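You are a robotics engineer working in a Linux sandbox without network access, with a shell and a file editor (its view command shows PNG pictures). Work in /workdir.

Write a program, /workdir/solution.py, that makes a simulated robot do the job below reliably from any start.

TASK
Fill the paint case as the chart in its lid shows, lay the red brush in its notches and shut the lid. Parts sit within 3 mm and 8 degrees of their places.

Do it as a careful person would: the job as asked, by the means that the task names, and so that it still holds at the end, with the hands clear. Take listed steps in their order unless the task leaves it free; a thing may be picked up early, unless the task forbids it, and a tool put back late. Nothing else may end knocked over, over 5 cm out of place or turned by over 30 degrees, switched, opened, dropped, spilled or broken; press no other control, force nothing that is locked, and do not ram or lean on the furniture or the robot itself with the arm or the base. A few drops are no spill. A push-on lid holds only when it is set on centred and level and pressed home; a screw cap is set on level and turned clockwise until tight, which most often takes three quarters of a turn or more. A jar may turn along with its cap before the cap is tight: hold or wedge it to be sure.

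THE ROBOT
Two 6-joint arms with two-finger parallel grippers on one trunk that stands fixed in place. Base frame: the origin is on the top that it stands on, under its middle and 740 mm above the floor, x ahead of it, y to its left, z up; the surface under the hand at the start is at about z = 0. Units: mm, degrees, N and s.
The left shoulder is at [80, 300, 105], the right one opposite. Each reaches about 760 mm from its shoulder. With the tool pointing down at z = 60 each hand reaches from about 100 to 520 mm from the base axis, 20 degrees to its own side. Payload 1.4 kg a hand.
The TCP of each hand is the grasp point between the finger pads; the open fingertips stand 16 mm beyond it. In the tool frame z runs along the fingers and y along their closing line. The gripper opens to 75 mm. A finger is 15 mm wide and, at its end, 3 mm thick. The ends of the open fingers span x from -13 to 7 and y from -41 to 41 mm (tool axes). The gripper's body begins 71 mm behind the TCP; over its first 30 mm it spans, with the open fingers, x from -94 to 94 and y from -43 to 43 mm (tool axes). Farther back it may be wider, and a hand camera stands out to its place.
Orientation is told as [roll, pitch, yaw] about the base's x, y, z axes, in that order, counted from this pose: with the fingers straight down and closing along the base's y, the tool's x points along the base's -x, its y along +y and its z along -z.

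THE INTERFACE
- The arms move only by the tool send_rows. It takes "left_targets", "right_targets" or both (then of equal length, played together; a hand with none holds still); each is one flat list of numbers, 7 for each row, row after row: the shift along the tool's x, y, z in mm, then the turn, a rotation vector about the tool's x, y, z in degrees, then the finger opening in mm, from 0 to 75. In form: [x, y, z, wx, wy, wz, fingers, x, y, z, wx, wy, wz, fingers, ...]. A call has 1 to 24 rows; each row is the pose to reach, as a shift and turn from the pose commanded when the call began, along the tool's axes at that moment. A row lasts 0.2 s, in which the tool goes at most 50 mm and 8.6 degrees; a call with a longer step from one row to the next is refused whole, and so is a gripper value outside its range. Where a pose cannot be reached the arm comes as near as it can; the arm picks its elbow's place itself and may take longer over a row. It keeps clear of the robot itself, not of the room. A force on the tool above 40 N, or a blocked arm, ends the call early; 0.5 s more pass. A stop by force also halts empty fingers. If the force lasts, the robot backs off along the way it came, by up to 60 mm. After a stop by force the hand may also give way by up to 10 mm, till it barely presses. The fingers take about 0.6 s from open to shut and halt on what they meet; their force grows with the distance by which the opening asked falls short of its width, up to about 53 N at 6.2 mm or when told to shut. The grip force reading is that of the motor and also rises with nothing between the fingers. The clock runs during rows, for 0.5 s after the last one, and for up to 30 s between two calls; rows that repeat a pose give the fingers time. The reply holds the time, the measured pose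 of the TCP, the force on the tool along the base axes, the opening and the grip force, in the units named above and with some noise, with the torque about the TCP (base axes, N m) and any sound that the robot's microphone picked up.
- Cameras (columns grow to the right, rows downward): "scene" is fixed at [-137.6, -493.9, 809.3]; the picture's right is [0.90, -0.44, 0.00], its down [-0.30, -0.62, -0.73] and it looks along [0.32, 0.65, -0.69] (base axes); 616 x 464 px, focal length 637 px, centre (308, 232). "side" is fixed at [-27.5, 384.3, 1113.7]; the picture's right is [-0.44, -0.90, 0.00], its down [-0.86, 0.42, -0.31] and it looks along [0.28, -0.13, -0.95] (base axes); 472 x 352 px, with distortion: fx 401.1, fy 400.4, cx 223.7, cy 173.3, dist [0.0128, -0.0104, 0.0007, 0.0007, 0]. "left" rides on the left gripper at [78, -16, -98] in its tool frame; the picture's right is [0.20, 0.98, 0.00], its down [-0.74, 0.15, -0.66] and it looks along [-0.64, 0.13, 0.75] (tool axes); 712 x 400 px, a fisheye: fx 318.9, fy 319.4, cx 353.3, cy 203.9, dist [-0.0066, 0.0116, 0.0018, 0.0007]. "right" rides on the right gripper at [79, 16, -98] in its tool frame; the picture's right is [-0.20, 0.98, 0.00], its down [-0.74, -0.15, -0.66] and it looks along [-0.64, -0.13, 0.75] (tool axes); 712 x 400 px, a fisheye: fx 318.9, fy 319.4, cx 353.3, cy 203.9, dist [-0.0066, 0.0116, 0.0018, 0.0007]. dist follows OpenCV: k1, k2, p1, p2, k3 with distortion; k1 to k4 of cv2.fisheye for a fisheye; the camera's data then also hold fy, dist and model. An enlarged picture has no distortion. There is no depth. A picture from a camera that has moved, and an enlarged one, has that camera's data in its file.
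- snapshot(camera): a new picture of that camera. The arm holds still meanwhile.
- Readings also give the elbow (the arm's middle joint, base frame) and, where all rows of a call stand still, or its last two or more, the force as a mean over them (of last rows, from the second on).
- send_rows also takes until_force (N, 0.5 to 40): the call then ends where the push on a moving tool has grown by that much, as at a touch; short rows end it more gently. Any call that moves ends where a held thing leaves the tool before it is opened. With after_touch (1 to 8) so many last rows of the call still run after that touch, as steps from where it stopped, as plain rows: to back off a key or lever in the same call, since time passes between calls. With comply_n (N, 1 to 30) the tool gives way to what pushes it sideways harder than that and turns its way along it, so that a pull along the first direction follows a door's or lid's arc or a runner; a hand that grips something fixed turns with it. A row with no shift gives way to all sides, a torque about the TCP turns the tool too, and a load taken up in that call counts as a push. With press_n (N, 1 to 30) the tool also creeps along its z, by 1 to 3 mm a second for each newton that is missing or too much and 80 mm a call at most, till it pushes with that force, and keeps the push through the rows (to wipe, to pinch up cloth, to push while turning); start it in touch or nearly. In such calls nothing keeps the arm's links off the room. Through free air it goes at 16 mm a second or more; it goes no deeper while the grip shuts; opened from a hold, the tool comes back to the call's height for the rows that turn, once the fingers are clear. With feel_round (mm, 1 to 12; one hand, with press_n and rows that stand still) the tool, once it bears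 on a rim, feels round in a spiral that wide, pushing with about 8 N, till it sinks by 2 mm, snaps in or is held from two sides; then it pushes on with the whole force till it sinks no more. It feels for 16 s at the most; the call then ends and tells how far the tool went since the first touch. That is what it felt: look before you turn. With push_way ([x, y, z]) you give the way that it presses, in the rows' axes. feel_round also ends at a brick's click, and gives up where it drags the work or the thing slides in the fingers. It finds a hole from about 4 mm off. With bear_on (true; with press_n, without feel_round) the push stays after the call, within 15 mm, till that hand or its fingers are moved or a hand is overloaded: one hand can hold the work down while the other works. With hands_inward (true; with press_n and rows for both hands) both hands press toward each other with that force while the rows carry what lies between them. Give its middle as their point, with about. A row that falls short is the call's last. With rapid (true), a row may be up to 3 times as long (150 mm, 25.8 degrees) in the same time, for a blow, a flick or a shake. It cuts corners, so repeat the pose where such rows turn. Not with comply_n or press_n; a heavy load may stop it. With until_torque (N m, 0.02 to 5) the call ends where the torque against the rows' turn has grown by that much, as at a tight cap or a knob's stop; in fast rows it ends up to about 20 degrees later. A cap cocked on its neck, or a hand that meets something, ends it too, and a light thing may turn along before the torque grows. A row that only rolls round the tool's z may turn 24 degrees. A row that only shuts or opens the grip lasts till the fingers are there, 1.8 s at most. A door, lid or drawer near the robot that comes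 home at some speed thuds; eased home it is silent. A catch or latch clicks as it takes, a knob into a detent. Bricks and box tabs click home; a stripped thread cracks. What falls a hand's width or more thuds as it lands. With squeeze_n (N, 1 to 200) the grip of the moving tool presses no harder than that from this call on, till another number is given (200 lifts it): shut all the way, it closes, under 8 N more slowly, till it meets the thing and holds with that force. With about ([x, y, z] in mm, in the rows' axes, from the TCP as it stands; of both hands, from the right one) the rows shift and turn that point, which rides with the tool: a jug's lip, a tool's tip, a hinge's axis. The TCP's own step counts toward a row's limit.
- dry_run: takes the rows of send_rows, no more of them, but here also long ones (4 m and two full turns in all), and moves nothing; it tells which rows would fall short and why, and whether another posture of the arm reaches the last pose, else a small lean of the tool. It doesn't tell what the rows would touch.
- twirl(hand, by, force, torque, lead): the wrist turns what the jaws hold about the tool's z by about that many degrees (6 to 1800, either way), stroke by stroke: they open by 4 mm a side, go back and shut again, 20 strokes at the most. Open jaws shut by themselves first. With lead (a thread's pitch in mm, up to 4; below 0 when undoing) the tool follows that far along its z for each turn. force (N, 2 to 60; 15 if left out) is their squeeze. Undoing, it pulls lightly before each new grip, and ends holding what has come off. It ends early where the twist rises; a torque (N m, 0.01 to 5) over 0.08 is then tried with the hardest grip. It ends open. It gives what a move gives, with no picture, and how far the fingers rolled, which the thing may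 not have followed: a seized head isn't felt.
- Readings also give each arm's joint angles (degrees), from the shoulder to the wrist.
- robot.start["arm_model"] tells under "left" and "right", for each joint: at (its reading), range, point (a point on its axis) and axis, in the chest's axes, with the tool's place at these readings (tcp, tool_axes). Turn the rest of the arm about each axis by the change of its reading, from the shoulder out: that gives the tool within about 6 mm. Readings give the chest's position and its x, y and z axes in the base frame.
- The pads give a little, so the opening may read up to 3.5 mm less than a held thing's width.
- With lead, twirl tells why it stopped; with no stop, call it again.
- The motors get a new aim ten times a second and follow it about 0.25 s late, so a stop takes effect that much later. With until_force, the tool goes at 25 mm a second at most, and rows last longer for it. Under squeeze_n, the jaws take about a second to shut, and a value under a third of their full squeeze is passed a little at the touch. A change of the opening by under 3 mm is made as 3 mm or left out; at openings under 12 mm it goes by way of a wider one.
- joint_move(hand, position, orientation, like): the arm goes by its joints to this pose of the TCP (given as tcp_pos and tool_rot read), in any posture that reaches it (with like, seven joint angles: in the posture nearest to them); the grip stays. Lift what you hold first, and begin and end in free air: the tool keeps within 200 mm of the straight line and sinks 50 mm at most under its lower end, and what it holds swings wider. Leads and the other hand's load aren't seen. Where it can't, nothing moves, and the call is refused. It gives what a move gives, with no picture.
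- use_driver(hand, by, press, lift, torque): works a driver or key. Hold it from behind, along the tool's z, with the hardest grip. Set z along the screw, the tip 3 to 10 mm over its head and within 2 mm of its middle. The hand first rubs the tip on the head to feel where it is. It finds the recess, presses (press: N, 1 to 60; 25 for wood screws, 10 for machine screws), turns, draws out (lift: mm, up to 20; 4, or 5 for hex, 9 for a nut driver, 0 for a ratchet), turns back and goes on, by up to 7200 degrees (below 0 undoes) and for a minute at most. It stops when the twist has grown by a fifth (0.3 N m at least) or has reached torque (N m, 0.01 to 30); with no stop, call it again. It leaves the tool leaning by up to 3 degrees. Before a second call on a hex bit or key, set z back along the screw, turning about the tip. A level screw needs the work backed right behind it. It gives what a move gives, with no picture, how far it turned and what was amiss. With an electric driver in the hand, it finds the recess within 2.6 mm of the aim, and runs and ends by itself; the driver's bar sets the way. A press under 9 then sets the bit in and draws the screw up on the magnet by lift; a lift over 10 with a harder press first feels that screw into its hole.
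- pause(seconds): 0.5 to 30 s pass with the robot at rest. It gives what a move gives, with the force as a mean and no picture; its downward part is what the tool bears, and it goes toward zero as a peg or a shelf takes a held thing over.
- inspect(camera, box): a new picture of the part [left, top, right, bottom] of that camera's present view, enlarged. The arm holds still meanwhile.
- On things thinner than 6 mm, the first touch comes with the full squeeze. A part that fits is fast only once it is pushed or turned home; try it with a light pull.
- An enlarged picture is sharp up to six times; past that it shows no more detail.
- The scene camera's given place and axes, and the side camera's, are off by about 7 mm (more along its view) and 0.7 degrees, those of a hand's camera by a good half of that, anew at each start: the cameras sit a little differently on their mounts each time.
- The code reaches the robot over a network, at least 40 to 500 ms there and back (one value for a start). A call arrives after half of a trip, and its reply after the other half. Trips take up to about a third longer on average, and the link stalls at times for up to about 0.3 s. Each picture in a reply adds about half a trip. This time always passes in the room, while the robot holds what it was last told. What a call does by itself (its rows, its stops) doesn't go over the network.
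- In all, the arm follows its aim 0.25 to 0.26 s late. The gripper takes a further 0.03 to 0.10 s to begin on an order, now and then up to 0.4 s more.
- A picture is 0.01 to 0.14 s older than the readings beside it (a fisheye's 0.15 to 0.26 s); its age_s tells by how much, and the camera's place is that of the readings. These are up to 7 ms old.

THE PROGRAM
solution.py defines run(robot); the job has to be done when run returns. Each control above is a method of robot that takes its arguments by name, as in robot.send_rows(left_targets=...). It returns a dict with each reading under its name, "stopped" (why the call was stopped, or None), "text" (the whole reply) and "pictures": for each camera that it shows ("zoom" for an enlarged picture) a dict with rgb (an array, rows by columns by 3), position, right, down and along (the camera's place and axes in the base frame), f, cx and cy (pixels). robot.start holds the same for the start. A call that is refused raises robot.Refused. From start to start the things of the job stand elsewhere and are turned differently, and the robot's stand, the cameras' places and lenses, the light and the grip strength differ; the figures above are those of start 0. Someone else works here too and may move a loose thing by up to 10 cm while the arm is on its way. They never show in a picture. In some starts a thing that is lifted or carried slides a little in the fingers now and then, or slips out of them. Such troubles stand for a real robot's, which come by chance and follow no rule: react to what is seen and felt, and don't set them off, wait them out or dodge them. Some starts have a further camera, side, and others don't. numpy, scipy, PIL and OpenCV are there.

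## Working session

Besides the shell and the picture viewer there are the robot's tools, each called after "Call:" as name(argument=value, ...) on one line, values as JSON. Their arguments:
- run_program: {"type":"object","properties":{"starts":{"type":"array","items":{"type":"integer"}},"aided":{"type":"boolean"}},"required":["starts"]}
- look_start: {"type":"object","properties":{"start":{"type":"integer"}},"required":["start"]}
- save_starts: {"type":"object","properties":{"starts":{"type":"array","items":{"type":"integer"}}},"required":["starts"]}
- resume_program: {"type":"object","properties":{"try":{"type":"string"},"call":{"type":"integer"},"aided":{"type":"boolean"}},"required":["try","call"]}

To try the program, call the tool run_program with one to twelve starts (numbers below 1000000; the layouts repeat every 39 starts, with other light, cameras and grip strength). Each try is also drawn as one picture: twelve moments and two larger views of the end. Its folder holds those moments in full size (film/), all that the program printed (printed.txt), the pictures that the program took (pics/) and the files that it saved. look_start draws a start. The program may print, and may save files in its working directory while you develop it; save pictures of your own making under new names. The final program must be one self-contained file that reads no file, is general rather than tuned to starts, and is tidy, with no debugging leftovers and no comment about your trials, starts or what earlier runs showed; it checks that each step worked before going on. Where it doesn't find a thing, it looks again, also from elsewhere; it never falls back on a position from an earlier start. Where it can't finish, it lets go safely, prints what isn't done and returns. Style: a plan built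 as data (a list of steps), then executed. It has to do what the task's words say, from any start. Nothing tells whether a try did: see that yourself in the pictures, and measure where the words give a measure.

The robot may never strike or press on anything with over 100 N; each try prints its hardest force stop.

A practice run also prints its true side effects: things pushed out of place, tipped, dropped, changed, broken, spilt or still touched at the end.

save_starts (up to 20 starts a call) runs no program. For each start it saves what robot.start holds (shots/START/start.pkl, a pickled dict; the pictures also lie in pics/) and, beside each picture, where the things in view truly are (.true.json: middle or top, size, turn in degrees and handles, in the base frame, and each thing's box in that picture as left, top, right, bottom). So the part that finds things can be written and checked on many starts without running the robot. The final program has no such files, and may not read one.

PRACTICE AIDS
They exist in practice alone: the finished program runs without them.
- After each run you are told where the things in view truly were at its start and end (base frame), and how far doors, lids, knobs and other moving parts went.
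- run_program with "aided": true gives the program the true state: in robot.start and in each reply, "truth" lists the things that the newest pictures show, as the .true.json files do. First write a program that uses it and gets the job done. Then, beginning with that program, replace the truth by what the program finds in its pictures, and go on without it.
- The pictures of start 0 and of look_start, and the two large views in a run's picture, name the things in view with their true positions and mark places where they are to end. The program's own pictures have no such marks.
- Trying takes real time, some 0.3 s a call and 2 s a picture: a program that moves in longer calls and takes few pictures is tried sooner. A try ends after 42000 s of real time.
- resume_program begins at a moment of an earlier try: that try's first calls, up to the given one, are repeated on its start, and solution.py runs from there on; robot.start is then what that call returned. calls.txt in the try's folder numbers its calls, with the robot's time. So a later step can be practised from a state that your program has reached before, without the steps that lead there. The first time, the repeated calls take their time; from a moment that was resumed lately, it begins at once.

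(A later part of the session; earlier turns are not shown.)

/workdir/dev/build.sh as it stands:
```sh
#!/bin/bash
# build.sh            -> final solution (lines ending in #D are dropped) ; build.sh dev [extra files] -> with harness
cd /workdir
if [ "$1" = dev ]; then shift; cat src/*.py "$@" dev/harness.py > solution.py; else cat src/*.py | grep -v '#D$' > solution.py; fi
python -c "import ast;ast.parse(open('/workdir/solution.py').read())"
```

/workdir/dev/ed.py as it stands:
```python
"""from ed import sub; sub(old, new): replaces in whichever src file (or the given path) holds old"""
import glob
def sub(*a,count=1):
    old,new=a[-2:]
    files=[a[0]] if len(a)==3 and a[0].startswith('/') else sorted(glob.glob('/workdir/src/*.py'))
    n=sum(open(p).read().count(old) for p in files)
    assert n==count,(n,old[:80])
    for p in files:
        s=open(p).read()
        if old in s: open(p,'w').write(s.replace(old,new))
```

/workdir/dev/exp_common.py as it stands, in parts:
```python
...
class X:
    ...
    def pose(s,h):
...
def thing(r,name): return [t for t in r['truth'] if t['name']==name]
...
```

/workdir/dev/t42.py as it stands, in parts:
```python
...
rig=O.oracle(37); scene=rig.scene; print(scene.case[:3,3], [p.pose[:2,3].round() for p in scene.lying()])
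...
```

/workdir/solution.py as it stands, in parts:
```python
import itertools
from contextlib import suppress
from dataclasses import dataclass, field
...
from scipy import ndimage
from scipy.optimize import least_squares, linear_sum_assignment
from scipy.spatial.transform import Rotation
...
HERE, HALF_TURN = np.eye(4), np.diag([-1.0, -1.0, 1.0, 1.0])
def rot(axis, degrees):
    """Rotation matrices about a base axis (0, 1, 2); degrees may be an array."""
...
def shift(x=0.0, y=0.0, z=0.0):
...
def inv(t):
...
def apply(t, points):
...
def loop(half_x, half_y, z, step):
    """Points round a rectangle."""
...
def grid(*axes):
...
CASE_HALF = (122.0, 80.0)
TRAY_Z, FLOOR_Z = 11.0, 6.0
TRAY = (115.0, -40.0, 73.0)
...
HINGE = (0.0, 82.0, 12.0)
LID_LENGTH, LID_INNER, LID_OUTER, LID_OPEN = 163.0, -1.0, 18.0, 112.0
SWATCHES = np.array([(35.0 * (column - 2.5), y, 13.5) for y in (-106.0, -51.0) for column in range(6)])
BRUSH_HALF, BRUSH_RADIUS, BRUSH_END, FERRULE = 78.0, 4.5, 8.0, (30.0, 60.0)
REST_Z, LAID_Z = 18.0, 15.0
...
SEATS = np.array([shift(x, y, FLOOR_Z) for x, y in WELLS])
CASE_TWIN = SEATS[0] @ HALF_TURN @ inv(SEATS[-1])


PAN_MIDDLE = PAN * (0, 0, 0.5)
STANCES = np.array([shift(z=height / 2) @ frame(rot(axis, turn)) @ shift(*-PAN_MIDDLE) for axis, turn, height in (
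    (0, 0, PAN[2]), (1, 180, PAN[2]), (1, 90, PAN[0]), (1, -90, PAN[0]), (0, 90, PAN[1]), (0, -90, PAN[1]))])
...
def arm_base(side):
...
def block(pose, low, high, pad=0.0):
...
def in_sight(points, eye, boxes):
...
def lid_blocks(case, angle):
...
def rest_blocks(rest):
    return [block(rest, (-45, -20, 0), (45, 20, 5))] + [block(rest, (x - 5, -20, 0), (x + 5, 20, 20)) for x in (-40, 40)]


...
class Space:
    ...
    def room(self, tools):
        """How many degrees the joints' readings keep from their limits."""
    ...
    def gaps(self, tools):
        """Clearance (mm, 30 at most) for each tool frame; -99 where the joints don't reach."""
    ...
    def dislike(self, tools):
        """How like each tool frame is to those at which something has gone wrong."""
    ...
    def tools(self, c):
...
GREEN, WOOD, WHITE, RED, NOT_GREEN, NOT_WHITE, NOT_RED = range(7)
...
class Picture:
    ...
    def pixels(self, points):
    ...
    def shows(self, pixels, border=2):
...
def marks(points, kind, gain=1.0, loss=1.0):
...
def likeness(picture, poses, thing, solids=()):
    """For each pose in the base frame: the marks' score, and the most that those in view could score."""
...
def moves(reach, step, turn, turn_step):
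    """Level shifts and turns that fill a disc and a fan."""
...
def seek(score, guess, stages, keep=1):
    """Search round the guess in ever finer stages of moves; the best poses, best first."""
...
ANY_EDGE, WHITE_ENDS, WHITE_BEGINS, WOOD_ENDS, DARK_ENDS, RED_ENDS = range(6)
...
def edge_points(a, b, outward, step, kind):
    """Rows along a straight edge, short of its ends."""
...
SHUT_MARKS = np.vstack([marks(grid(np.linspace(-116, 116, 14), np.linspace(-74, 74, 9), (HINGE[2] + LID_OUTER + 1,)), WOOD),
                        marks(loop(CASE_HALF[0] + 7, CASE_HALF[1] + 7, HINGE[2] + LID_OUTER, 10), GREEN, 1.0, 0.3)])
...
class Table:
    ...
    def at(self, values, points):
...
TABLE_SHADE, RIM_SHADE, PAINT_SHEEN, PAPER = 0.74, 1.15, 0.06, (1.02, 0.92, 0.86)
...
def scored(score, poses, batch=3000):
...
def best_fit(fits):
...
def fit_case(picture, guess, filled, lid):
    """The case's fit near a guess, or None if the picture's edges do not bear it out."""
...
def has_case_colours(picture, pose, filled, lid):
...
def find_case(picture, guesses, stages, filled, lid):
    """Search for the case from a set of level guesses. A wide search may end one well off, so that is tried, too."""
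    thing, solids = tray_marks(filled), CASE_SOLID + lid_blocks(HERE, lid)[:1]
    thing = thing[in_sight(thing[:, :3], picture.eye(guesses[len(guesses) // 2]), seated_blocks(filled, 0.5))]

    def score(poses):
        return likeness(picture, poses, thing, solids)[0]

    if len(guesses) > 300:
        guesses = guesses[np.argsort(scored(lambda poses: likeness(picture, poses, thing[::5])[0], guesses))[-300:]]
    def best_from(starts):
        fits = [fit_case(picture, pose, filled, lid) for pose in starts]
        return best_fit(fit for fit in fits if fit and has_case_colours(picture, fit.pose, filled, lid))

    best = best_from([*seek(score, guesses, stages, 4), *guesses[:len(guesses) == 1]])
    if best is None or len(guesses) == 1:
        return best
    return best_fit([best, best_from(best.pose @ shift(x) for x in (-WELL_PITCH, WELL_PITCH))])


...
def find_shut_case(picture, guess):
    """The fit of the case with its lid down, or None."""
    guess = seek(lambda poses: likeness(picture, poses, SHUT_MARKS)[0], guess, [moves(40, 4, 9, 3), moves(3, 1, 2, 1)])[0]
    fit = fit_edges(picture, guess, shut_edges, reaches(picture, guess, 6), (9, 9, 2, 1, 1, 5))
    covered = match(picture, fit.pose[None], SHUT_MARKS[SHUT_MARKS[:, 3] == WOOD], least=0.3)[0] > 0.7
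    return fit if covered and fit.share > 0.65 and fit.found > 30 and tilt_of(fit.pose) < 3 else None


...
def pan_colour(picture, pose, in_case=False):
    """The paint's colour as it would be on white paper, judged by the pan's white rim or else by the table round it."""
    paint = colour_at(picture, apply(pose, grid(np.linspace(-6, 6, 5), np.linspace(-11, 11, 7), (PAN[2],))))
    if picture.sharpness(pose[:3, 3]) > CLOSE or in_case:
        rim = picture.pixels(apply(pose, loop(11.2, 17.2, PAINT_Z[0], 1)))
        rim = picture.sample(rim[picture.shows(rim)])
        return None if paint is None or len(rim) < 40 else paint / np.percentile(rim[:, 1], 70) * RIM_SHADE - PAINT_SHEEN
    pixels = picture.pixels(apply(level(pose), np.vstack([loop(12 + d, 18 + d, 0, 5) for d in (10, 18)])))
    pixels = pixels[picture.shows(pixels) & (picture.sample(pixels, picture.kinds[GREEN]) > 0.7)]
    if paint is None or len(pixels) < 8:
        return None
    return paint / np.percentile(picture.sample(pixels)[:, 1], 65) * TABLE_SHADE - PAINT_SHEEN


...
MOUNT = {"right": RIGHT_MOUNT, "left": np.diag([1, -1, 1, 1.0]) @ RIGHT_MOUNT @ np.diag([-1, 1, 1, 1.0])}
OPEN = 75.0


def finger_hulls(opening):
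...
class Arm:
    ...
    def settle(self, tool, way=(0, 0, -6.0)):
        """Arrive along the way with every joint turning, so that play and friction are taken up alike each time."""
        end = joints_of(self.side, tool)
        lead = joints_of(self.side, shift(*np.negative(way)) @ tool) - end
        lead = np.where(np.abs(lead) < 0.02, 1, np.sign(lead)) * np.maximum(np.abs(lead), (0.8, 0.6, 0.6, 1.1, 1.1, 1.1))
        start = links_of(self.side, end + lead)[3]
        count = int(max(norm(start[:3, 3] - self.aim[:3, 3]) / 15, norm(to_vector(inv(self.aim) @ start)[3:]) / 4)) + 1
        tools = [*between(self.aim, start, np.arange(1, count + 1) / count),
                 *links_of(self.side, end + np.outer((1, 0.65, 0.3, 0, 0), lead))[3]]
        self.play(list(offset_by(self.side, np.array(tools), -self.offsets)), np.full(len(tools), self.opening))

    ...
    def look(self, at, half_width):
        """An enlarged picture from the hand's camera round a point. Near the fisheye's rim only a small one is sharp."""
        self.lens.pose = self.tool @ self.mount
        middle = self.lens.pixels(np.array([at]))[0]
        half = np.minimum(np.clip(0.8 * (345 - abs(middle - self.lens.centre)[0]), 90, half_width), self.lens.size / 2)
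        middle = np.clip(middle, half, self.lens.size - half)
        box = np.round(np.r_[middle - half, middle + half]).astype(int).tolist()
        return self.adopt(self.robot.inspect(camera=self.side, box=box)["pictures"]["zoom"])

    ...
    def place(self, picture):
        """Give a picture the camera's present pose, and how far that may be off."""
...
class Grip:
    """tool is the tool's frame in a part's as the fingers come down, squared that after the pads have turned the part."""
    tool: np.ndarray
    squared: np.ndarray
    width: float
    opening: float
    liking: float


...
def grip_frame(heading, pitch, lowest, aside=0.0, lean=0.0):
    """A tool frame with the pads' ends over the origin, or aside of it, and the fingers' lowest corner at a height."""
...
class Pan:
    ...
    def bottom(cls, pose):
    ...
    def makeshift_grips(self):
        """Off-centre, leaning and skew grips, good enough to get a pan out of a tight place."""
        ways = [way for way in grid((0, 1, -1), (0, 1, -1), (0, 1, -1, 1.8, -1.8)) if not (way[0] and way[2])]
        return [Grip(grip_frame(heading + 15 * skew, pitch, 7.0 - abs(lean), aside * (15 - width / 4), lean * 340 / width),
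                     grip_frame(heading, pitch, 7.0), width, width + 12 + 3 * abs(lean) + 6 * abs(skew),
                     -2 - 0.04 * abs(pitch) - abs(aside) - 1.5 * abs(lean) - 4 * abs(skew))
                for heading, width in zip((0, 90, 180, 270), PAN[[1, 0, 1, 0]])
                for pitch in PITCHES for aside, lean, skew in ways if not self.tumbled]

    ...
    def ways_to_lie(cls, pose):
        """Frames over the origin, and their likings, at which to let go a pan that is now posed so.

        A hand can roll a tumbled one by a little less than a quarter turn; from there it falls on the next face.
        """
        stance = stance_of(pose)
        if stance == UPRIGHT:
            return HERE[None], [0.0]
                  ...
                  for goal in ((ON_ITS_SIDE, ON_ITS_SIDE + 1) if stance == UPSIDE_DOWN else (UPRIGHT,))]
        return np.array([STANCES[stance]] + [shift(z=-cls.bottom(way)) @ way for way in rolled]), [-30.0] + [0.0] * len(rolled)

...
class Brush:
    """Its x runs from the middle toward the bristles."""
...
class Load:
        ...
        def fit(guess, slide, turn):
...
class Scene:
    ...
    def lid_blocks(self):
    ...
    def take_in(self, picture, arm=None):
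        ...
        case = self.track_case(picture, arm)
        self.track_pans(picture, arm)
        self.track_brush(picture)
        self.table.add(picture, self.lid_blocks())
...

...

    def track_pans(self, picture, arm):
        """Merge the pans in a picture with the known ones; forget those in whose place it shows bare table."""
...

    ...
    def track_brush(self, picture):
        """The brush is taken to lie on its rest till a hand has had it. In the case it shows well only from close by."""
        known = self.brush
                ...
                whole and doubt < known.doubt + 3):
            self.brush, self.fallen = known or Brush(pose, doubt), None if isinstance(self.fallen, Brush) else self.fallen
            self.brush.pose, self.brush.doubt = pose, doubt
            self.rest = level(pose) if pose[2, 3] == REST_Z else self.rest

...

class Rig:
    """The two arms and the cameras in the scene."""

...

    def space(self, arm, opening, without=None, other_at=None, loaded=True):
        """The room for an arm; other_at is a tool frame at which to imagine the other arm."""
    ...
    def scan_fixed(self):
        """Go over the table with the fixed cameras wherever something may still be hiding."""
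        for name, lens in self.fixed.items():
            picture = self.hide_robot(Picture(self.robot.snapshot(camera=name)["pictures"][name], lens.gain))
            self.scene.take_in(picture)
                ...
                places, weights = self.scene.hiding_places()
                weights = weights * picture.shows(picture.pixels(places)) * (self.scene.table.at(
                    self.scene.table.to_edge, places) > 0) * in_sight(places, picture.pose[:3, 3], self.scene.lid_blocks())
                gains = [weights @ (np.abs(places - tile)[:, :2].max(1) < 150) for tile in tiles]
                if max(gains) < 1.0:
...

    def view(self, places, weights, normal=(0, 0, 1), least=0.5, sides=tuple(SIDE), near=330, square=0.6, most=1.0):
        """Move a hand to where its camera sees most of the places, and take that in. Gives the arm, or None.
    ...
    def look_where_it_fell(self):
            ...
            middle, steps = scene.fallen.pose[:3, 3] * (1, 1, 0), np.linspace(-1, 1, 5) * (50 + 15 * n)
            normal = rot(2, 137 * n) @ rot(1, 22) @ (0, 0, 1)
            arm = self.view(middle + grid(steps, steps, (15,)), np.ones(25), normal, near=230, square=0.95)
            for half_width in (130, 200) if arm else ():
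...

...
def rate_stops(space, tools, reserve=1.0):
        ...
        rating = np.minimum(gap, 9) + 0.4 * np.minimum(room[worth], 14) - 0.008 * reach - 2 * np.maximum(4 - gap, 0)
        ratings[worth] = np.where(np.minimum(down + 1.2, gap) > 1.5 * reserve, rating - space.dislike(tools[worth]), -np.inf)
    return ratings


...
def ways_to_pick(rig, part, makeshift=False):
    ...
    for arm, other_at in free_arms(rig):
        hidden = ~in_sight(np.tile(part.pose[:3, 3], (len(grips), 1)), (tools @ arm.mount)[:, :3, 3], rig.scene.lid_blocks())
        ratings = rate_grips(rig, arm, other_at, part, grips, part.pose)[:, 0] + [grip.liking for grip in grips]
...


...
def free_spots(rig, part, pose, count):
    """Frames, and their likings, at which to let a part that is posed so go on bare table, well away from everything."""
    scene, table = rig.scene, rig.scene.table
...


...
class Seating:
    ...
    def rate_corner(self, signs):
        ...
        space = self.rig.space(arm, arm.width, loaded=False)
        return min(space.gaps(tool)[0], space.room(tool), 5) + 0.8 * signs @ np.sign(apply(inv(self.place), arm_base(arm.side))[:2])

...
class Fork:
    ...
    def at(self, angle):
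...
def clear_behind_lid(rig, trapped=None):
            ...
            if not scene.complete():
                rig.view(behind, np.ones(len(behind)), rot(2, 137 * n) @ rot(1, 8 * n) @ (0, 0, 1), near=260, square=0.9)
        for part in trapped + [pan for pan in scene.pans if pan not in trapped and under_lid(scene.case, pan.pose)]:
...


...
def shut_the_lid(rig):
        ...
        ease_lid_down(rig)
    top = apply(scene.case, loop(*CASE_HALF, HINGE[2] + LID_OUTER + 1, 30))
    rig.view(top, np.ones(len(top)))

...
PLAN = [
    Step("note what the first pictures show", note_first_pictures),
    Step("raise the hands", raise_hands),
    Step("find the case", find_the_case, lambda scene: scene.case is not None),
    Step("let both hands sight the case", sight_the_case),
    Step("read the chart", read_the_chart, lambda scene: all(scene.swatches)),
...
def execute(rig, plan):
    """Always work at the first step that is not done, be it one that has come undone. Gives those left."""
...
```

```bash
cd /workdir; sed -n 1,28p src/40_models.py; sed -n 53,148p src/40_models.py; cat src/45_table.py; cat dev/harness.py
```

```text
# ---------------------------------------------------------------------------
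# How the things look
# ---------------------------------------------------------------------------

FOUR_WAYS = np.array([(1.0, 0, 0), (-1, 0, 0), (0, 1, 0), (0, -1, 0)])
PAN_MARKS = np.vstack([
    marks(grid((0,), (-9, 0, 9), (15.2,)), NOT_GREEN), marks(loop(10, 16, 15.1, 7), NOT_GREEN, 1.0, 1.5),
    marks([loop(12.1, 18.1, z, 10) for z in (3, 10)], WHITE, 0.7, 0.4),
    marks([loop(16, 22, z, 12) for z in (0, 15)], GREEN, 0.4, 0.4)])
PAN_SOLID = [pan_block(HERE)]
BLOB_CORE = marks(grid((-6, 0, 6), (-6, 0, 6), (15,)), NOT_GREEN)
BLOB_RING = marks(apply(frame(rot(2, np.arange(0, 360, 30))), [(34, 0, 7)]), GREEN, 1.0, 0.0)
BRUSH_MARKS = np.vstack([
    marks(line((-73, 0, 0), (FERRULE[0] - 3, 0, 0), 5), RED),
    marks(grid((-65, -55, 15, 25), (-3.2, 3.2), (0,)), RED, 0.3, 0.0),
    marks(grid(np.linspace(-70, 60, 10), (-11, 11), (0,)), NOT_RED, 0.2, 1.0),
    marks(grid((-92, -84, 37, 44, 51), (0,), (0,)), NOT_RED, 0.4, 1.0),
    marks(grid((38, 46, 54, 68), (0,), (0,)), NOT_GREEN, 0.7, 0.7),
    marks(grid((35, 47, 55), (0,), (0,)), WHITE, 0.7, 0.0), marks(grid((-100, -92, -84), (0,), (0,)), NOT_WHITE, 0.3, 0.5),
    marks(grid((-90, -70, 70, 90), (-22, 22), (0,)), GREEN, 0.3, 0.0)])


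def paint_edges(eye, step):
    x, y = PAINT_HALF
    return outline((-x, -y, PAINT_Z[0]), (x, y, PAINT_Z[1]), 0.0, eye, step, WHITE_BEGINS)

        rows.append(np.hstack([points, unit(np.cross(outward, eye - points)), outward, np.full_like(xs, kind)]))
    return np.vstack(rows)


def brush_edges(eye):
    """The outlines of the red handle with its round end and of the bristles, and the ferrule's two rims."""
    cap = np.radians(np.arange(-88, 0, 5))
    shaft = np.arange(BRUSH_END - BRUSH_HALF, FERRULE[0], 6)
    rows = [turned_outline(np.r_[shaft[0] + BRUSH_END * np.sin(cap), shaft],
                           (BRUSH_RADIUS - 0.3) * np.r_[np.cos(cap), np.ones(len(shaft))], eye, RED_ENDS),
            turned_outline(np.linspace(68, 76, 8), np.linspace(4.0, 1.2, 8), eye, ANY_EDGE)]
    for x, kind in zip(FERRULE, (RED_ENDS, WHITE_ENDS)):
        radial = rot(0, np.linspace(-45, 45, 12)) @ unit(eye * (0, 1, 1))
        rows.append(np.hstack([(x, 0, 0) + BRUSH_RADIUS * radial, np.cross((1, 0, 0), radial),
                               np.tile((1, 0, 0, kind), (len(radial), 1))]))
    return np.vstack(rows)


def seated_blocks(filled, pad):
    return [pan_block(SEATS[k], pad) for k in filled]


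def well_edges(x, y):
    """The upper edges of a well's four walls."""
    half = np.r_[WELL_HALF, 0]
    rows = []
    for inward in FOUR_WAYS:
        middle, along = (x, y, TRAY_Z) - inward * half, np.cross(inward, (0, 0, 1)) * half
        rows.append(edge_points(middle - along, middle + along, inward, 4, WHITE_ENDS))
    return np.vstack(rows)


WELL_EDGES = [well_edges(*well) for well in WELLS]


def case_edges(filled, lid, eye):
    """The edges of the white tray and the case's outline, as far as the eye sees them."""
    rows = []
    for k in set(range(len(WELLS))) - set(filled):
        top, foot = WELL_EDGES[k].copy(), WELL_EDGES[k].copy()
        top[:, 2] -= 0.15 * (((eye - top[:, :3]) * top[:, 6:9]).sum(1) > 0)
        foot[:, 2] = FLOOR_Z
        mouth = foot[:, :3] + (eye - foot[:, :3]) * (TRAY_Z - FLOOR_Z) / (eye[2] - FLOOR_Z)
        rows += [top, foot[(np.abs(mouth[:, :2] - WELLS[k]) < np.subtract(WELL_HALF, 0.8)).all(1)]]
    side, front, back = TRAY
    rows += [edge_points((s * side, front, TRAY_Z), (s * side, back, TRAY_Z), (s, 0, 0), 4, WHITE_ENDS) for s in (-1, 1)]
    rows.append(edge_points((-side, back, TRAY_Z), (side, back, TRAY_Z), (0, 1, 0), 4, WHITE_ENDS))
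    heights = (TRAY_Z, FLOOR_Z) if front - eye[1] > 0.15 * eye[2] else (TRAY_Z,)
    rows += [edge_points((-side, front, z), (side, front, z), (0, -1, 0), 4 * len(heights), WHITE_ENDS) for z in heights]
    rim = outline((-CASE_HALF[0], -CASE_HALF[1], TRAY_Z - 11), (*CASE_HALF, TRAY_Z + 0.5), 1.0, eye, 8, WOOD_ENDS)
    edges = np.vstack(rows + [rim[rim[:, 1] < CASE_HALF[1] - 5]])
    covers = seated_blocks(filled, 1.5) + [Box(b.pose, b.half, 1.5) for b in notch_blocks(HERE)]
    rows = [edges[in_sight(edges[:, :3], eye, covers)]]
    for seat in SEATS[list(filled), :3, 3]:
        rows.append(paint_edges(eye - seat, 7) + np.r_[seat, np.zeros(7)])
    edges = np.vstack(rows)
    return edges[in_sight(edges[:, :3], eye, lid_blocks(HERE, lid))]


def finger_edges(opening):
    """The outline of the open fingers' ends as the hand's camera sees it."""
    rows = []
    for s in (1, -1):
        inner = s * opening / 2
        rows += [edge_points((6.8, inner + s * 2.0, 15), (6.8, inner + s * 7.4, -12), (1, s, 0), 1.5, DARK_ENDS),
                 edge_points((-5.3, inner, 15), (-26.5, inner, -11.5), (-1, -s, 0), 2, DARK_ENDS),
                 edge_points((4, inner, 15.5), (-5, inner, 15.2), (0, -s, 0), 1, DARK_ENDS),
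                 edge_points((6.8, inner + s * 1.1, 14.7), (6.8, inner + s * 2.1, 14.7), (1, 0, 1), 0.2, DARK_ENDS)]
    return np.vstack(rows)


CASE_SOLID = [block(HERE, (-CASE_HALF[0], -CASE_HALF[1], 0), (*CASE_HALF, TRAY_Z - 1))]


def tray_marks(filled):
    """Marks on the tray, in its wells and on the wood round it, and on the table outside."""
    side, front, back = TRAY
    bars = [(35.0 * k + 1.5 * np.sign(k) * (abs(k) == 3), y, TRAY_Z) for k in range(-3, 4) for y in (-24, -4, 32, 52)]
    bands = grid(np.linspace(-105, 105, 13), (-36.5, 14, 67), (TRAY_Z,))
    wells = [(x + dx, y + dy, TRAY_Z - 1) for k, (x, y) in enumerate(WELLS) if k not in filled
             for dx, dy in grid((-6, 6), (-11, 11))]
    paints = [np.r_[WELLS[k], FLOOR_Z + PAN[2] + 1.1] + at for k in filled for at in grid((-8, 8), (-14, 14), (0,))]
    channel = grid((-100, -75, -55, -20, 0, 20, 55, 75, 100), (-52, -66), (TRAY_Z - 1,))
    outside = loop(CASE_HALF[0] + 16, CASE_HALF[1] + 16, 0, 25)
    return np.vstack([marks(bars, WHITE), marks(bands, WHITE), marks(wells, WOOD), marks(paints, NOT_WHITE, 0.7, 0.3),
                      marks(channel, WOOD),
                      marks(loop(side + 3.5, back + 3.5, TRAY_Z, 25), WOOD),
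                      marks(outside[outside[:, 1] < CASE_HALF[1]], GREEN, 0.4, 0.8)])


def shut_edges(eye):
    return outline((-CASE_HALF[0], -CASE_HALF[1], 0), (*CASE_HALF, HINGE[2] + LID_OUTER), 1.0, eye, 4, WOOD_ENDS)


SHUT_MARKS = np.vstack([marks(grid(np.linspace(-116, 116, 14), np.linspace(-74, 74, 9), (HINGE[2] + LID_OUTER + 1,)), WOOD),
                        marks(loop(CASE_HALF[0] + 7, CASE_HALF[1] + 7, HINGE[2] + LID_OUTER, 10), GREEN, 1.0, 0.3)])


# ---------------------------------------------------------------------------
# The table top
# ---------------------------------------------------------------------------

def disc(radius):
    return cv2.getStructuringElement(cv2.MORPH_ELLIPSE, (2 * int(round(radius)) + 1,) * 2)


class Table:
    """A map of where the top was seen bare. As an obstacle, it is every wide patch that was not.

    Beyond the top's outline those are walls; within it, the leaflet, which leans back from its long front edge.
    """

    STEP = 5.0
    XS, YS = np.arange(-450, 950, STEP), np.arange(-950, 950, STEP)
    CELLS = grid(XS, YS, (0,)).reshape(len(XS), len(YS), 3)
    TALL, WIDE, LEAN = 275.0, 150.0, 0.44
    top = np.inf

    def __init__(self):
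        self.bare = np.zeros(self.CELLS.shape[:2], bool)
        self.unseen = np.ones(self.bare.shape)
        self.lean = np.zeros(3)
        self.to_tall = self.to_wall = self.to_edge = np.zeros(self.bare.shape)

    def add(self, picture, blockers):
        """Note the bare table that a picture shows, and where it shows something else."""
        green = cv2.morphologyEx(np.uint8(picture.kinds[GREEN] > 0.5), cv2.MORPH_CLOSE, disc(2))
        sure = cv2.erode(green, disc(0.7 * picture.skew * picture.focal[0]))
        pixels = picture.pixels(self.CELLS)
        shown = picture.shows(pixels) & (picture.doubt(self.CELLS) < 40)
        cells, pixels = self.CELLS[shown], pixels[shown]
        bare = np.zeros(self.bare.shape, np.uint8)
        bare[shown] = picture.sample(pixels, sure)
        self.bare |= cv2.erode(bare, disc(picture.slack / self.STEP)) > 0
        plain = ramp(picture.sharpness(cells), 0.35, 0.7) * in_sight(cells, picture.pose[:3, 3], blockers)
        self.unseen[shown] *= 1 - plain * np.where(picture.sample(pixels, green) > 0, 0.98, 0.65)

    def under(self, boxes, margin):
        mask = np.zeros(self.bare.shape, np.uint8)
        for box in boxes:
            corners = (box.corners()[:, 1::-1] - (self.YS[0], self.XS[0])) / self.STEP
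            cv2.fillConvexPoly(mask, cv2.convexHull(np.round(corners).astype(np.int32)), 1)
        return cv2.dilate(mask, disc(margin / self.STEP)) > 0

    def update(self, known):
        """Work the distances out anew; known are boxes that account for what is not bare."""
        _, labels, stats, _ = cv2.connectedComponentsWithStats(np.uint8(self.bare))
        low = self.bare & (stats[labels, cv2.CC_STAT_AREA] * self.STEP ** 2 > 4000) | self.under(known, 15)
        table = cv2.fillConvexPoly(np.zeros(low.shape, np.uint8), cv2.convexHull(cv2.findNonZero(np.uint8(low))), 1)
        room = np.maximum.accumulate(table[::-1])[::-1]
        doubtful = np.uint8(~low & (room == table))
        wide = cv2.morphologyEx(doubtful, cv2.MORPH_OPEN, disc(self.WIDE / 2 / self.STEP))
        tall = doubtful & cv2.dilate(wide, disc(0.22 * self.WIDE / self.STEP))
        self.to_tall, self.to_wall, self.to_edge = self._signed(1 - tall), self._signed(room), self._signed(table)
        foot = (self.to_tall < 0) & (self.to_tall > -8) & (self.to_edge > 15) & (self.unseen < 0.6)
        self.lean = self.LEAN * self._across(self.CELLS[foot])

    def _across(self, cells):
        """The way, from the robot, across a long straight row of these cells; zero if there is none."""
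        ways = rot(2, np.arange(-58, 59, 2)) @ (1.0, 0, 0)
        counts = [np.convolve(np.histogram(cells @ way, np.arange(0, 1000, 5))[0], np.ones(3)).max() for way in ways]
        return ways[np.argmax(np.convolve(counts, np.ones(5), "same"))] * (max(counts) * self.STEP > 270)

    def _signed(self, free):
        inside, outside = (cv2.distanceTransform(mask, cv2.DIST_L2, 5) for mask in (free, 1 - free))
        return self.STEP * (inside - outside)

    def at(self, values, points):
        index = (points[..., :2] - (self.XS[0], self.YS[0])) / self.STEP + 0.5
        index = np.clip(index, 0, np.subtract(values.shape, 1)).astype(int)
        return values[index[..., 0], index[..., 1]]

    def distance(self, points):
        foot = points - self.lean * np.clip(points[..., 2:], 0, self.TALL)
        beside = np.maximum(self.at(self.to_tall, points), 0.9 * self.at(self.to_tall, foot))
        above = points[..., 2] - self.TALL
        tall = np.where((beside > 0) & (above > 0), np.hypot(beside, above), np.maximum(beside, above))
        return np.minimum(tall, self.at(self.to_wall, points))


# ---- development harness (not part of the solution) ----
import pickle, time, traceback, sys
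np.set_printoptions(precision=1, suppress=True, linewidth=200)
class Proxy:
    def __init__(s, robot):
        s._r = robot; s.Refused = robot.Refused; s.log = []; s.npic = 0; s.t0 = time.time(); s.clock = 0; s.inside = 0
        s.start = robot.start
        if 'left' not in s.start.get('pictures', {}):
            s.start = dict(robot.send_rows(left_targets=[0, 0, 0, 0, 0, 0, 75] * 5, right_targets=[0, 0, 0, 0, 0, 0, 75] * 5)); pics = {}
            for c in ('scene', 'side', 'left', 'right'):
                with suppress(robot.Refused): pics.update(robot.snapshot(camera=c)['pictures'])
            s.start['pictures'] = pics
        s._note('start', {}, s.start)
    def _note(s, name, kw, r):
        s.log.append((name, kw, {k: ({c: {a: b for a, b in p.items() if a != 'rgb'} for c, p in v.items()} if k == 'pictures' else v) for k, v in r.items() if k != 'text' or r.get('stopped')}))
        s.npic += bool(r.get('pictures')); s.clock = r.get('clock', s.clock)
        if r.get('truth') and r.get('pictures'): s.now = r['truth']
        if r.get('stopped'): dbg('STOP', name, r['stopped'][:200])
        for l in r.get('text', '').split('\n'):
            if 'sound' in l or 'heard' in l: dbg('SOUND', l[:150])
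    def __getattr__(s, name):
        def call(**kw):
            t = time.time(); r = getattr(s._r, name)(**kw); s.inside += time.time() - t; s._note(name, kw, r); return r
        return call
PX = None; DBG = []; DEPTH = [0]
def dbg(*a):
    DBG.append('[%d p%d t%d] ' % ((len(PX.log) - 1, PX.npic - 1, PX.clock) if PX else (0, 0, 0)) + ' ' * DEPTH[0] + ' '.join(str(x) for x in a))
    if globals().get('LIVE'): print(DBG[-1])
def wrapm(cls, name, after):
    f = getattr(cls, name) if not isinstance(cls, dict) else cls[name]
    def g(*a, **k):
        r = f(*a, **k); after(r, *a, **k); return r
    if isinstance(cls, dict): cls[name] = g
    else: setattr(cls, name, g)
def short(x):
    if isinstance(x, np.ndarray) and x.shape == (4, 4): return '(%.0f %.0f %.0f y%.0f t%.0f)' % (*x[:3, 3], yaw_of(x), min(tilt_of(x), 180 - tilt_of(x)))
    if isinstance(x, Arm): return x.side
    if isinstance(x, (Pan, Brush)): return x.NAME + short(x.pose)
    if isinstance(x, Move): return 'Move(%.1f %s w%.0f %s ->%s)' % (x.rating, x.arm.side, x.grip.width, short(x.grip.tool), short(x.goal))
    if isinstance(x, Fork): return 'Fork(%s %d,%d f%d %s>%s end %d r%.0f)' % (x.arm.side, *x.brink[:2, 3], x.flip, x.first, x.last, x.end, x.rating)
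    if isinstance(x, Step): return x.name
    if isinstance(x, (int, str, bool)) or x is None: return str(x)
    if isinstance(x, float): return '%.1f' % x
    if isinstance(x, (list, tuple)): return '[%s%s]' % (' '.join(short(v) for v in x[:2]), ' +%d' % (len(x) - 2) if len(x) > 2 else '')
    return ''
def trace(cls, name):
    if name not in (cls if isinstance(cls, dict) else vars(cls)): return
    f = getattr(cls, name) if not isinstance(cls, dict) else cls[name]
    def g(*a, **k):
        dbg(name, *filter(None, [short(v) for v in (*a, *k.values())])); DEPTH[0] += 1; t = time.process_time(); n = len(DBG)
        try:
            r = f(*a, **k)
            note = ('= ' + short(r) if r is not None else '') + (' (%.0fs cpu)' % (time.process_time() - t) if time.process_time() - t > 3 and len(DBG) == n else '')
            if len(DBG) == n: DBG[-1] += ' ' + note
            elif r is not None and short(r): dbg(note)
            return r
        except Exception as e:
            if not getattr(e, 'told', 0): dbg('!!', type(e).__name__, e); e.told = 1
            raise
        finally: DEPTH[0] -= 1
    if isinstance(cls, dict): cls[name] = g
    else: setattr(cls, name, g)
def terr(pose, name):
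    T = [t for t in getattr(PX, 'now', []) if t['name'] == name]
    if pose is None or not T: return None
    t = min(T, key=lambda t: norm(pose[:2, 3] - t['centre'][:2]))
    return int(norm(pose[:2, 3] - t['centre'][:2])), int(round(wrap(yaw_of(pose) - t['yaw'], 180 if name == 'paint pan' else 360)))
def _took(r, sc, picture, arm=None):
    dbg('pic', arm.side if arm else 'fixed', 'case', None if r is None else ('%.2f' % r.share, terr(r.pose, 'paint case')), 'pans', len(sc.pans), 'as', len(sc.assignment()), 'chart', sum(map(bool, sc.swatches)), 'brush', terr(sc.brush.pose, 'watercolour brush') if sc.brush is not None else '-', arm.offsets if arm else '')
wrapm(Scene, 'take_in', _took)
for _n in ('attempt pick set_down put_aside seat_pan confirm_seat confirm_brush lay_in_notches move_aside clear_behind_lid best_hold look_round ease_lid_down take_lid turn_lid leave_lid_open steady let_go ' + globals().get('MORE', '')).split(): trace(globals(), _n)
for _n in 'view look_again scan_fixed travel look_where_it_fell'.split(): trace(Rig, _n)
wrapm(Rig, '__init__', lambda r, rig, robot: globals().__setitem__('RIG', rig))
_run = run
def run(robot):
    global PX
    PX = Proxy(robot)
    try: _run(PX)
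    except Exception: traceback.print_exc(file=sys.stdout); dbg(traceback.format_exc())
    finally:
        print('calls', len(PX.log), 'pics', PX.npic, 'clock', PX.clock, 'real %.0f' % (time.time() - PX.t0), 'robot %.0f' % PX.inside)
        if not globals().get('LIVE'):
            pickle.dump(PX.log, open('log.pkl', 'wb')); open('dbg.txt', 'w').write('\n'.join(DBG) + '\n')
```

```bash
cd /workdir/dev; cat > e2.py <<'E'
from ed import sub
sub("import least_squares, linear_sum_assignment","import linear_sum_assignment")
sub('''    return [block(rest, (-45, -20, 0), (45, 20, 5))] + [block(rest, (x - 5, -20, 0), (x + 5, 20, 20)) for x in (-40, 40)]''',
'''    walls = [block(rest, (x - 5, -20, 0), (x + 5, 20, 20)) for x in (-40, 40)]
    return [block(rest, (-45, -20, 0), (45, 20, 5))] + walls''')
sub('''WHITE, 0.7, 0.0), marks(grid((-100''','''WHITE, 0.7, 0.0),
    marks(grid((-100''')
sub('''    rows += [edge_points((s * side, front, TRAY_Z), (s * side, back, TRAY_Z), (s, 0, 0), 4, WHITE_ENDS) for s in (-1, 1)]''',
'''    for s in (-1, 1):
        rows.append(edge_points((s * side, front, TRAY_Z), (s * side, back, TRAY_Z), (s, 0, 0), 4, WHITE_ENDS))''')
sub('''    rows += [edge_points((-side, front, z), (side, front, z), (0, -1, 0), 4 * len(heights), WHITE_ENDS) for z in heights]''',
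'''    for z in heights:
        rows.append(edge_points((-side, front, z), (side, front, z), (0, -1, 0), 4 * len(heights), WHITE_ENDS))''')
sub('''SHUT_MARKS = np.vstack([marks(grid(np.linspace(-116, 116, 14), np.linspace(-74, 74, 9), (HINGE[2] + LID_OUTER + 1,)), WOOD),
                        marks(loop(CASE_HALF[0] + 7, CASE_HALF[1] + 7, HINGE[2] + LID_OUTER, 10), GREEN, 1.0, 0.3)])''',
'''SHUT_MARKS = np.vstack([marks(grid(np.linspace(-116, 116, 14), np.linspace(-74, 74, 9), (SHUT_Z + 1,)), WOOD),
                        marks(loop(CASE_HALF[0] + 7, CASE_HALF[1] + 7, SHUT_Z, 10), GREEN, 1.0, 0.3)])''')
sub("(*CASE_HALF, HINGE[2] + LID_OUTER), 1.0","(*CASE_HALF, SHUT_Z), 1.0")
sub("loop(*CASE_HALF, HINGE[2] + LID_OUTER + 1, 30)","loop(*CASE_HALF, SHUT_Z + 1, 30)")
sub('''163.0, -1.0, 18.0, 112.0
''','''163.0, -1.0, 18.0, 112.0
SHUT_Z = HINGE[2] + LID_OUTER
''')
sub('''CASE_TWIN = SEATS[0] @ HALF_TURN @ inv(SEATS[-1])


PAN_MIDDLE''','''CASE_TWIN = SEATS[0] @ HALF_TURN @ inv(SEATS[-1])
PAN_MIDDLE''')
sub('''    side, front, back = TRAY
    bars =''','''    side, _, back = TRAY
    bars =''')
sub('''    guess = seek(lambda poses: likeness(picture, poses, SHUT_MARKS)[0], guess, [moves(40, 4, 9, 3), moves(3, 1, 2, 1)])[0]''',
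'''    stages = [moves(40, 4, 9, 3), moves(3, 1, 2, 1)]
    guess = seek(lambda poses: likeness(picture, poses, SHUT_MARKS)[0], guess, stages)[0]''')
sub('''        return None if paint is None or len(rim) < 40 else paint / np.percentile(rim[:, 1], 70) * RIM_SHADE - PAINT_SHEEN''',
'''        if paint is None or len(rim) < 40:
            return None
        return paint / np.percentile(rim[:, 1], 70) * RIM_SHADE - PAINT_SHEEN''')
sub('''        lead = np.where(np.abs(lead) < 0.02, 1, np.sign(lead)) * np.maximum(np.abs(lead), (0.8, 0.6, 0.6, 1.1, 1.1, 1.1))''',
'''        lead = np.where(np.abs(lead) < 0.02, 1, np.sign(lead)) * np.maximum(np.abs(lead), JOINT_PLAY)''')
sub('''OPEN = 75.0
''','''OPEN = 75.0
JOINT_PLAY = (0.8, 0.6, 0.6, 1.1, 1.1, 1.1)
''')
sub('''"""An enlarged picture from the hand's camera round a point. Near the fisheye's rim only a small one is sharp."""''',
'''"""An enlarged picture round a point. Near the rim of the hand's fisheye only a small one is sharp."""''')
sub('''"""tool is the tool's frame in a part's as the fingers come down, squared that after the pads have turned the part."""''',
'''"""The tool's frame in a part's: tool as the fingers come down, squared after the pads have turned the part."""''')
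sub('''        return [Grip(grip_frame(heading + 15 * skew, pitch, 7.0 - abs(lean), aside * (15 - width / 4), lean * 340 / width),
''','''        return [Grip(grip_frame(heading + 15 * skew, pitch, 7.0 - abs(lean), aside * (15 - width / 4),
                                lean * 340 / width),
''')
sub('''        return np.array([STANCES[stance]] + [shift(z=-cls.bottom(way)) @ way for way in rolled]), [-30.0] + [0.0] * len(rolled)''',
'''        rolled = [shift(z=-cls.bottom(way)) @ way for way in rolled]
        return np.array([STANCES[stance]] + rolled), [-30.0] + [0.0] * len(rolled)''')
sub('''"""The brush is taken to lie on its rest till a hand has had it. In the case it shows well only from close by."""''',
'''"""The brush is taken to lie on its rest till a hand has had it. In the case it shows well only close by."""''')
sub('''            self.brush, self.fallen = known or Brush(pose, doubt), None if isinstance(self.fallen, Brush) else self.fallen
''','''            self.brush = known or Brush(pose, doubt)
            self.fallen = None if isinstance(self.fallen, Brush) else self.fallen
''')
sub('''                weights = weights * picture.shows(picture.pixels(places)) * (self.scene.table.at(
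                    self.scene.table.to_edge, places) > 0) * in_sight(places, picture.pose[:3, 3], self.scene.lid_blocks())
''','''                weights = (weights * picture.shows(picture.pixels(places)) * (table.at(table.to_edge, places) > 0)
                           * in_sight(places, picture.pose[:3, 3], self.scene.lid_blocks()))
''')
sub('''        """Go over the table with the fixed cameras wherever something may still be hiding."""
''','''        """Go over the table with the fixed cameras wherever something may still be hiding."""
        table = self.scene.table
''')
sub('''        ratings[worth] = np.where(np.minimum(down + 1.2, gap) > 1.5 * reserve, rating - space.dislike(tools[worth]), -np.inf)''',
'''        clear = np.minimum(down + 1.2, gap) > 1.5 * reserve
        ratings[worth] = np.where(clear, rating - space.dislike(tools[worth]), -np.inf)''')
sub('''        hidden = ~in_sight(np.tile(part.pose[:3, 3], (len(grips), 1)), (tools @ arm.mount)[:, :3, 3], rig.scene.lid_blocks())''',
'''        eyes = (tools @ arm.mount)[:, :3, 3]
        hidden = ~in_sight(np.tile(part.pose[:3, 3], (len(grips), 1)), eyes, rig.scene.lid_blocks())''')
sub('''"""Frames, and their likings, at which to let a part that is posed so go on bare table, well away from everything."""''',
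'''"""Frames, and their likings, at which to let go a part that is posed so, on bare table far from everything."""''')
sub('''        return min(space.gaps(tool)[0], space.room(tool), 5) + 0.8 * signs @ np.sign(apply(inv(self.place), arm_base(arm.side))[:2])''',
'''        toward_base = np.sign(apply(inv(self.place), arm_base(arm.side))[:2])
        return min(space.gaps(tool)[0], space.room(tool), 5) + 0.8 * signs @ toward_base''')
sub('''                rig.view(behind, np.ones(len(behind)), rot(2, 137 * n) @ rot(1, 8 * n) @ (0, 0, 1), near=260, square=0.9)''',
'''                rig.view(behind, np.ones(len(behind)), slanted(8 * n, n), near=260, square=0.9)''')
sub('''            normal = rot(2, 137 * n) @ rot(1, 22) @ (0, 0, 1)
            arm = self.view(middle + grid(steps, steps, (15,)), np.ones(25), normal, near=230, square=0.95)''',
'''            arm = self.view(middle + grid(steps, steps, (15,)), np.ones(25), slanted(22, n), near=230, square=0.95)''')
sub('''class Rig:
''','''def slanted(degrees, turn):
    """A direction so far off the upright, toward another side at each turn."""
    return rot(2, 137 * turn) @ rot(1, degrees) @ (0, 0, 1)


class Rig:
''')
sub("self.track_pans(picture, arm)","self.track_pans(picture)")
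sub("def track_pans(self, picture, arm)","def track_pans(self, picture)")
sub('''    if len(guesses) > 300:
        guesses = guesses[np.argsort(scored(lambda poses: likeness(picture, poses, thing[::5])[0], guesses))[-300:]]
    def best_from(starts):
        fits = [fit_case(picture, pose, filled, lid) for pose in starts]
        return best_fit(fit for fit in fits if fit and has_case_colours(picture, fit.pose, filled, lid))

''','''    def best_from(starts):
        fits = [fit_case(picture, pose, filled, lid) for pose in starts]
        return best_fit(fit for fit in fits if fit and has_case_colours(picture, fit.pose, filled, lid))

    if len(guesses) > 300:
        guesses = guesses[np.argsort(scored(lambda poses: likeness(picture, poses, thing[::5])[0], guesses))[-300:]]
''')
sub('''import itertools
''','''"""Fill a paint case as the chart in its lid shows, lay the brush in its notches and shut the lid.

The things are found by fitting models of them to the pictures. The hands' cameras also teach the arms' joint offsets,
and guide each part into its place. PLAN, at the end, lists the steps; execute() works through them.
"""
import itertools
''')
E
PYTHONPATH=. python e2.py; cd ..; dev/build.sh; awk 'length>120{print FILENAME":"FNR": "length}' solution.py; grep -n "dbg\|short(" solution.py; dev/build.sh dev; cat dev/allfake.sh; (nohup dev/allfake.sh >/dev/null 2>&1 &)
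```

```text
#!/bin/bash
cd /workdir/dev; export OMP_NUM_THREADS=1 OPENBLAS_NUM_THREADS=1
python fake.py "$@" $(seq 0 2 38) > /tmp/a.txt 2>&1 & python fake.py "$@" $(seq 1 2 38) > /tmp/b.txt 2>&1; wait
```

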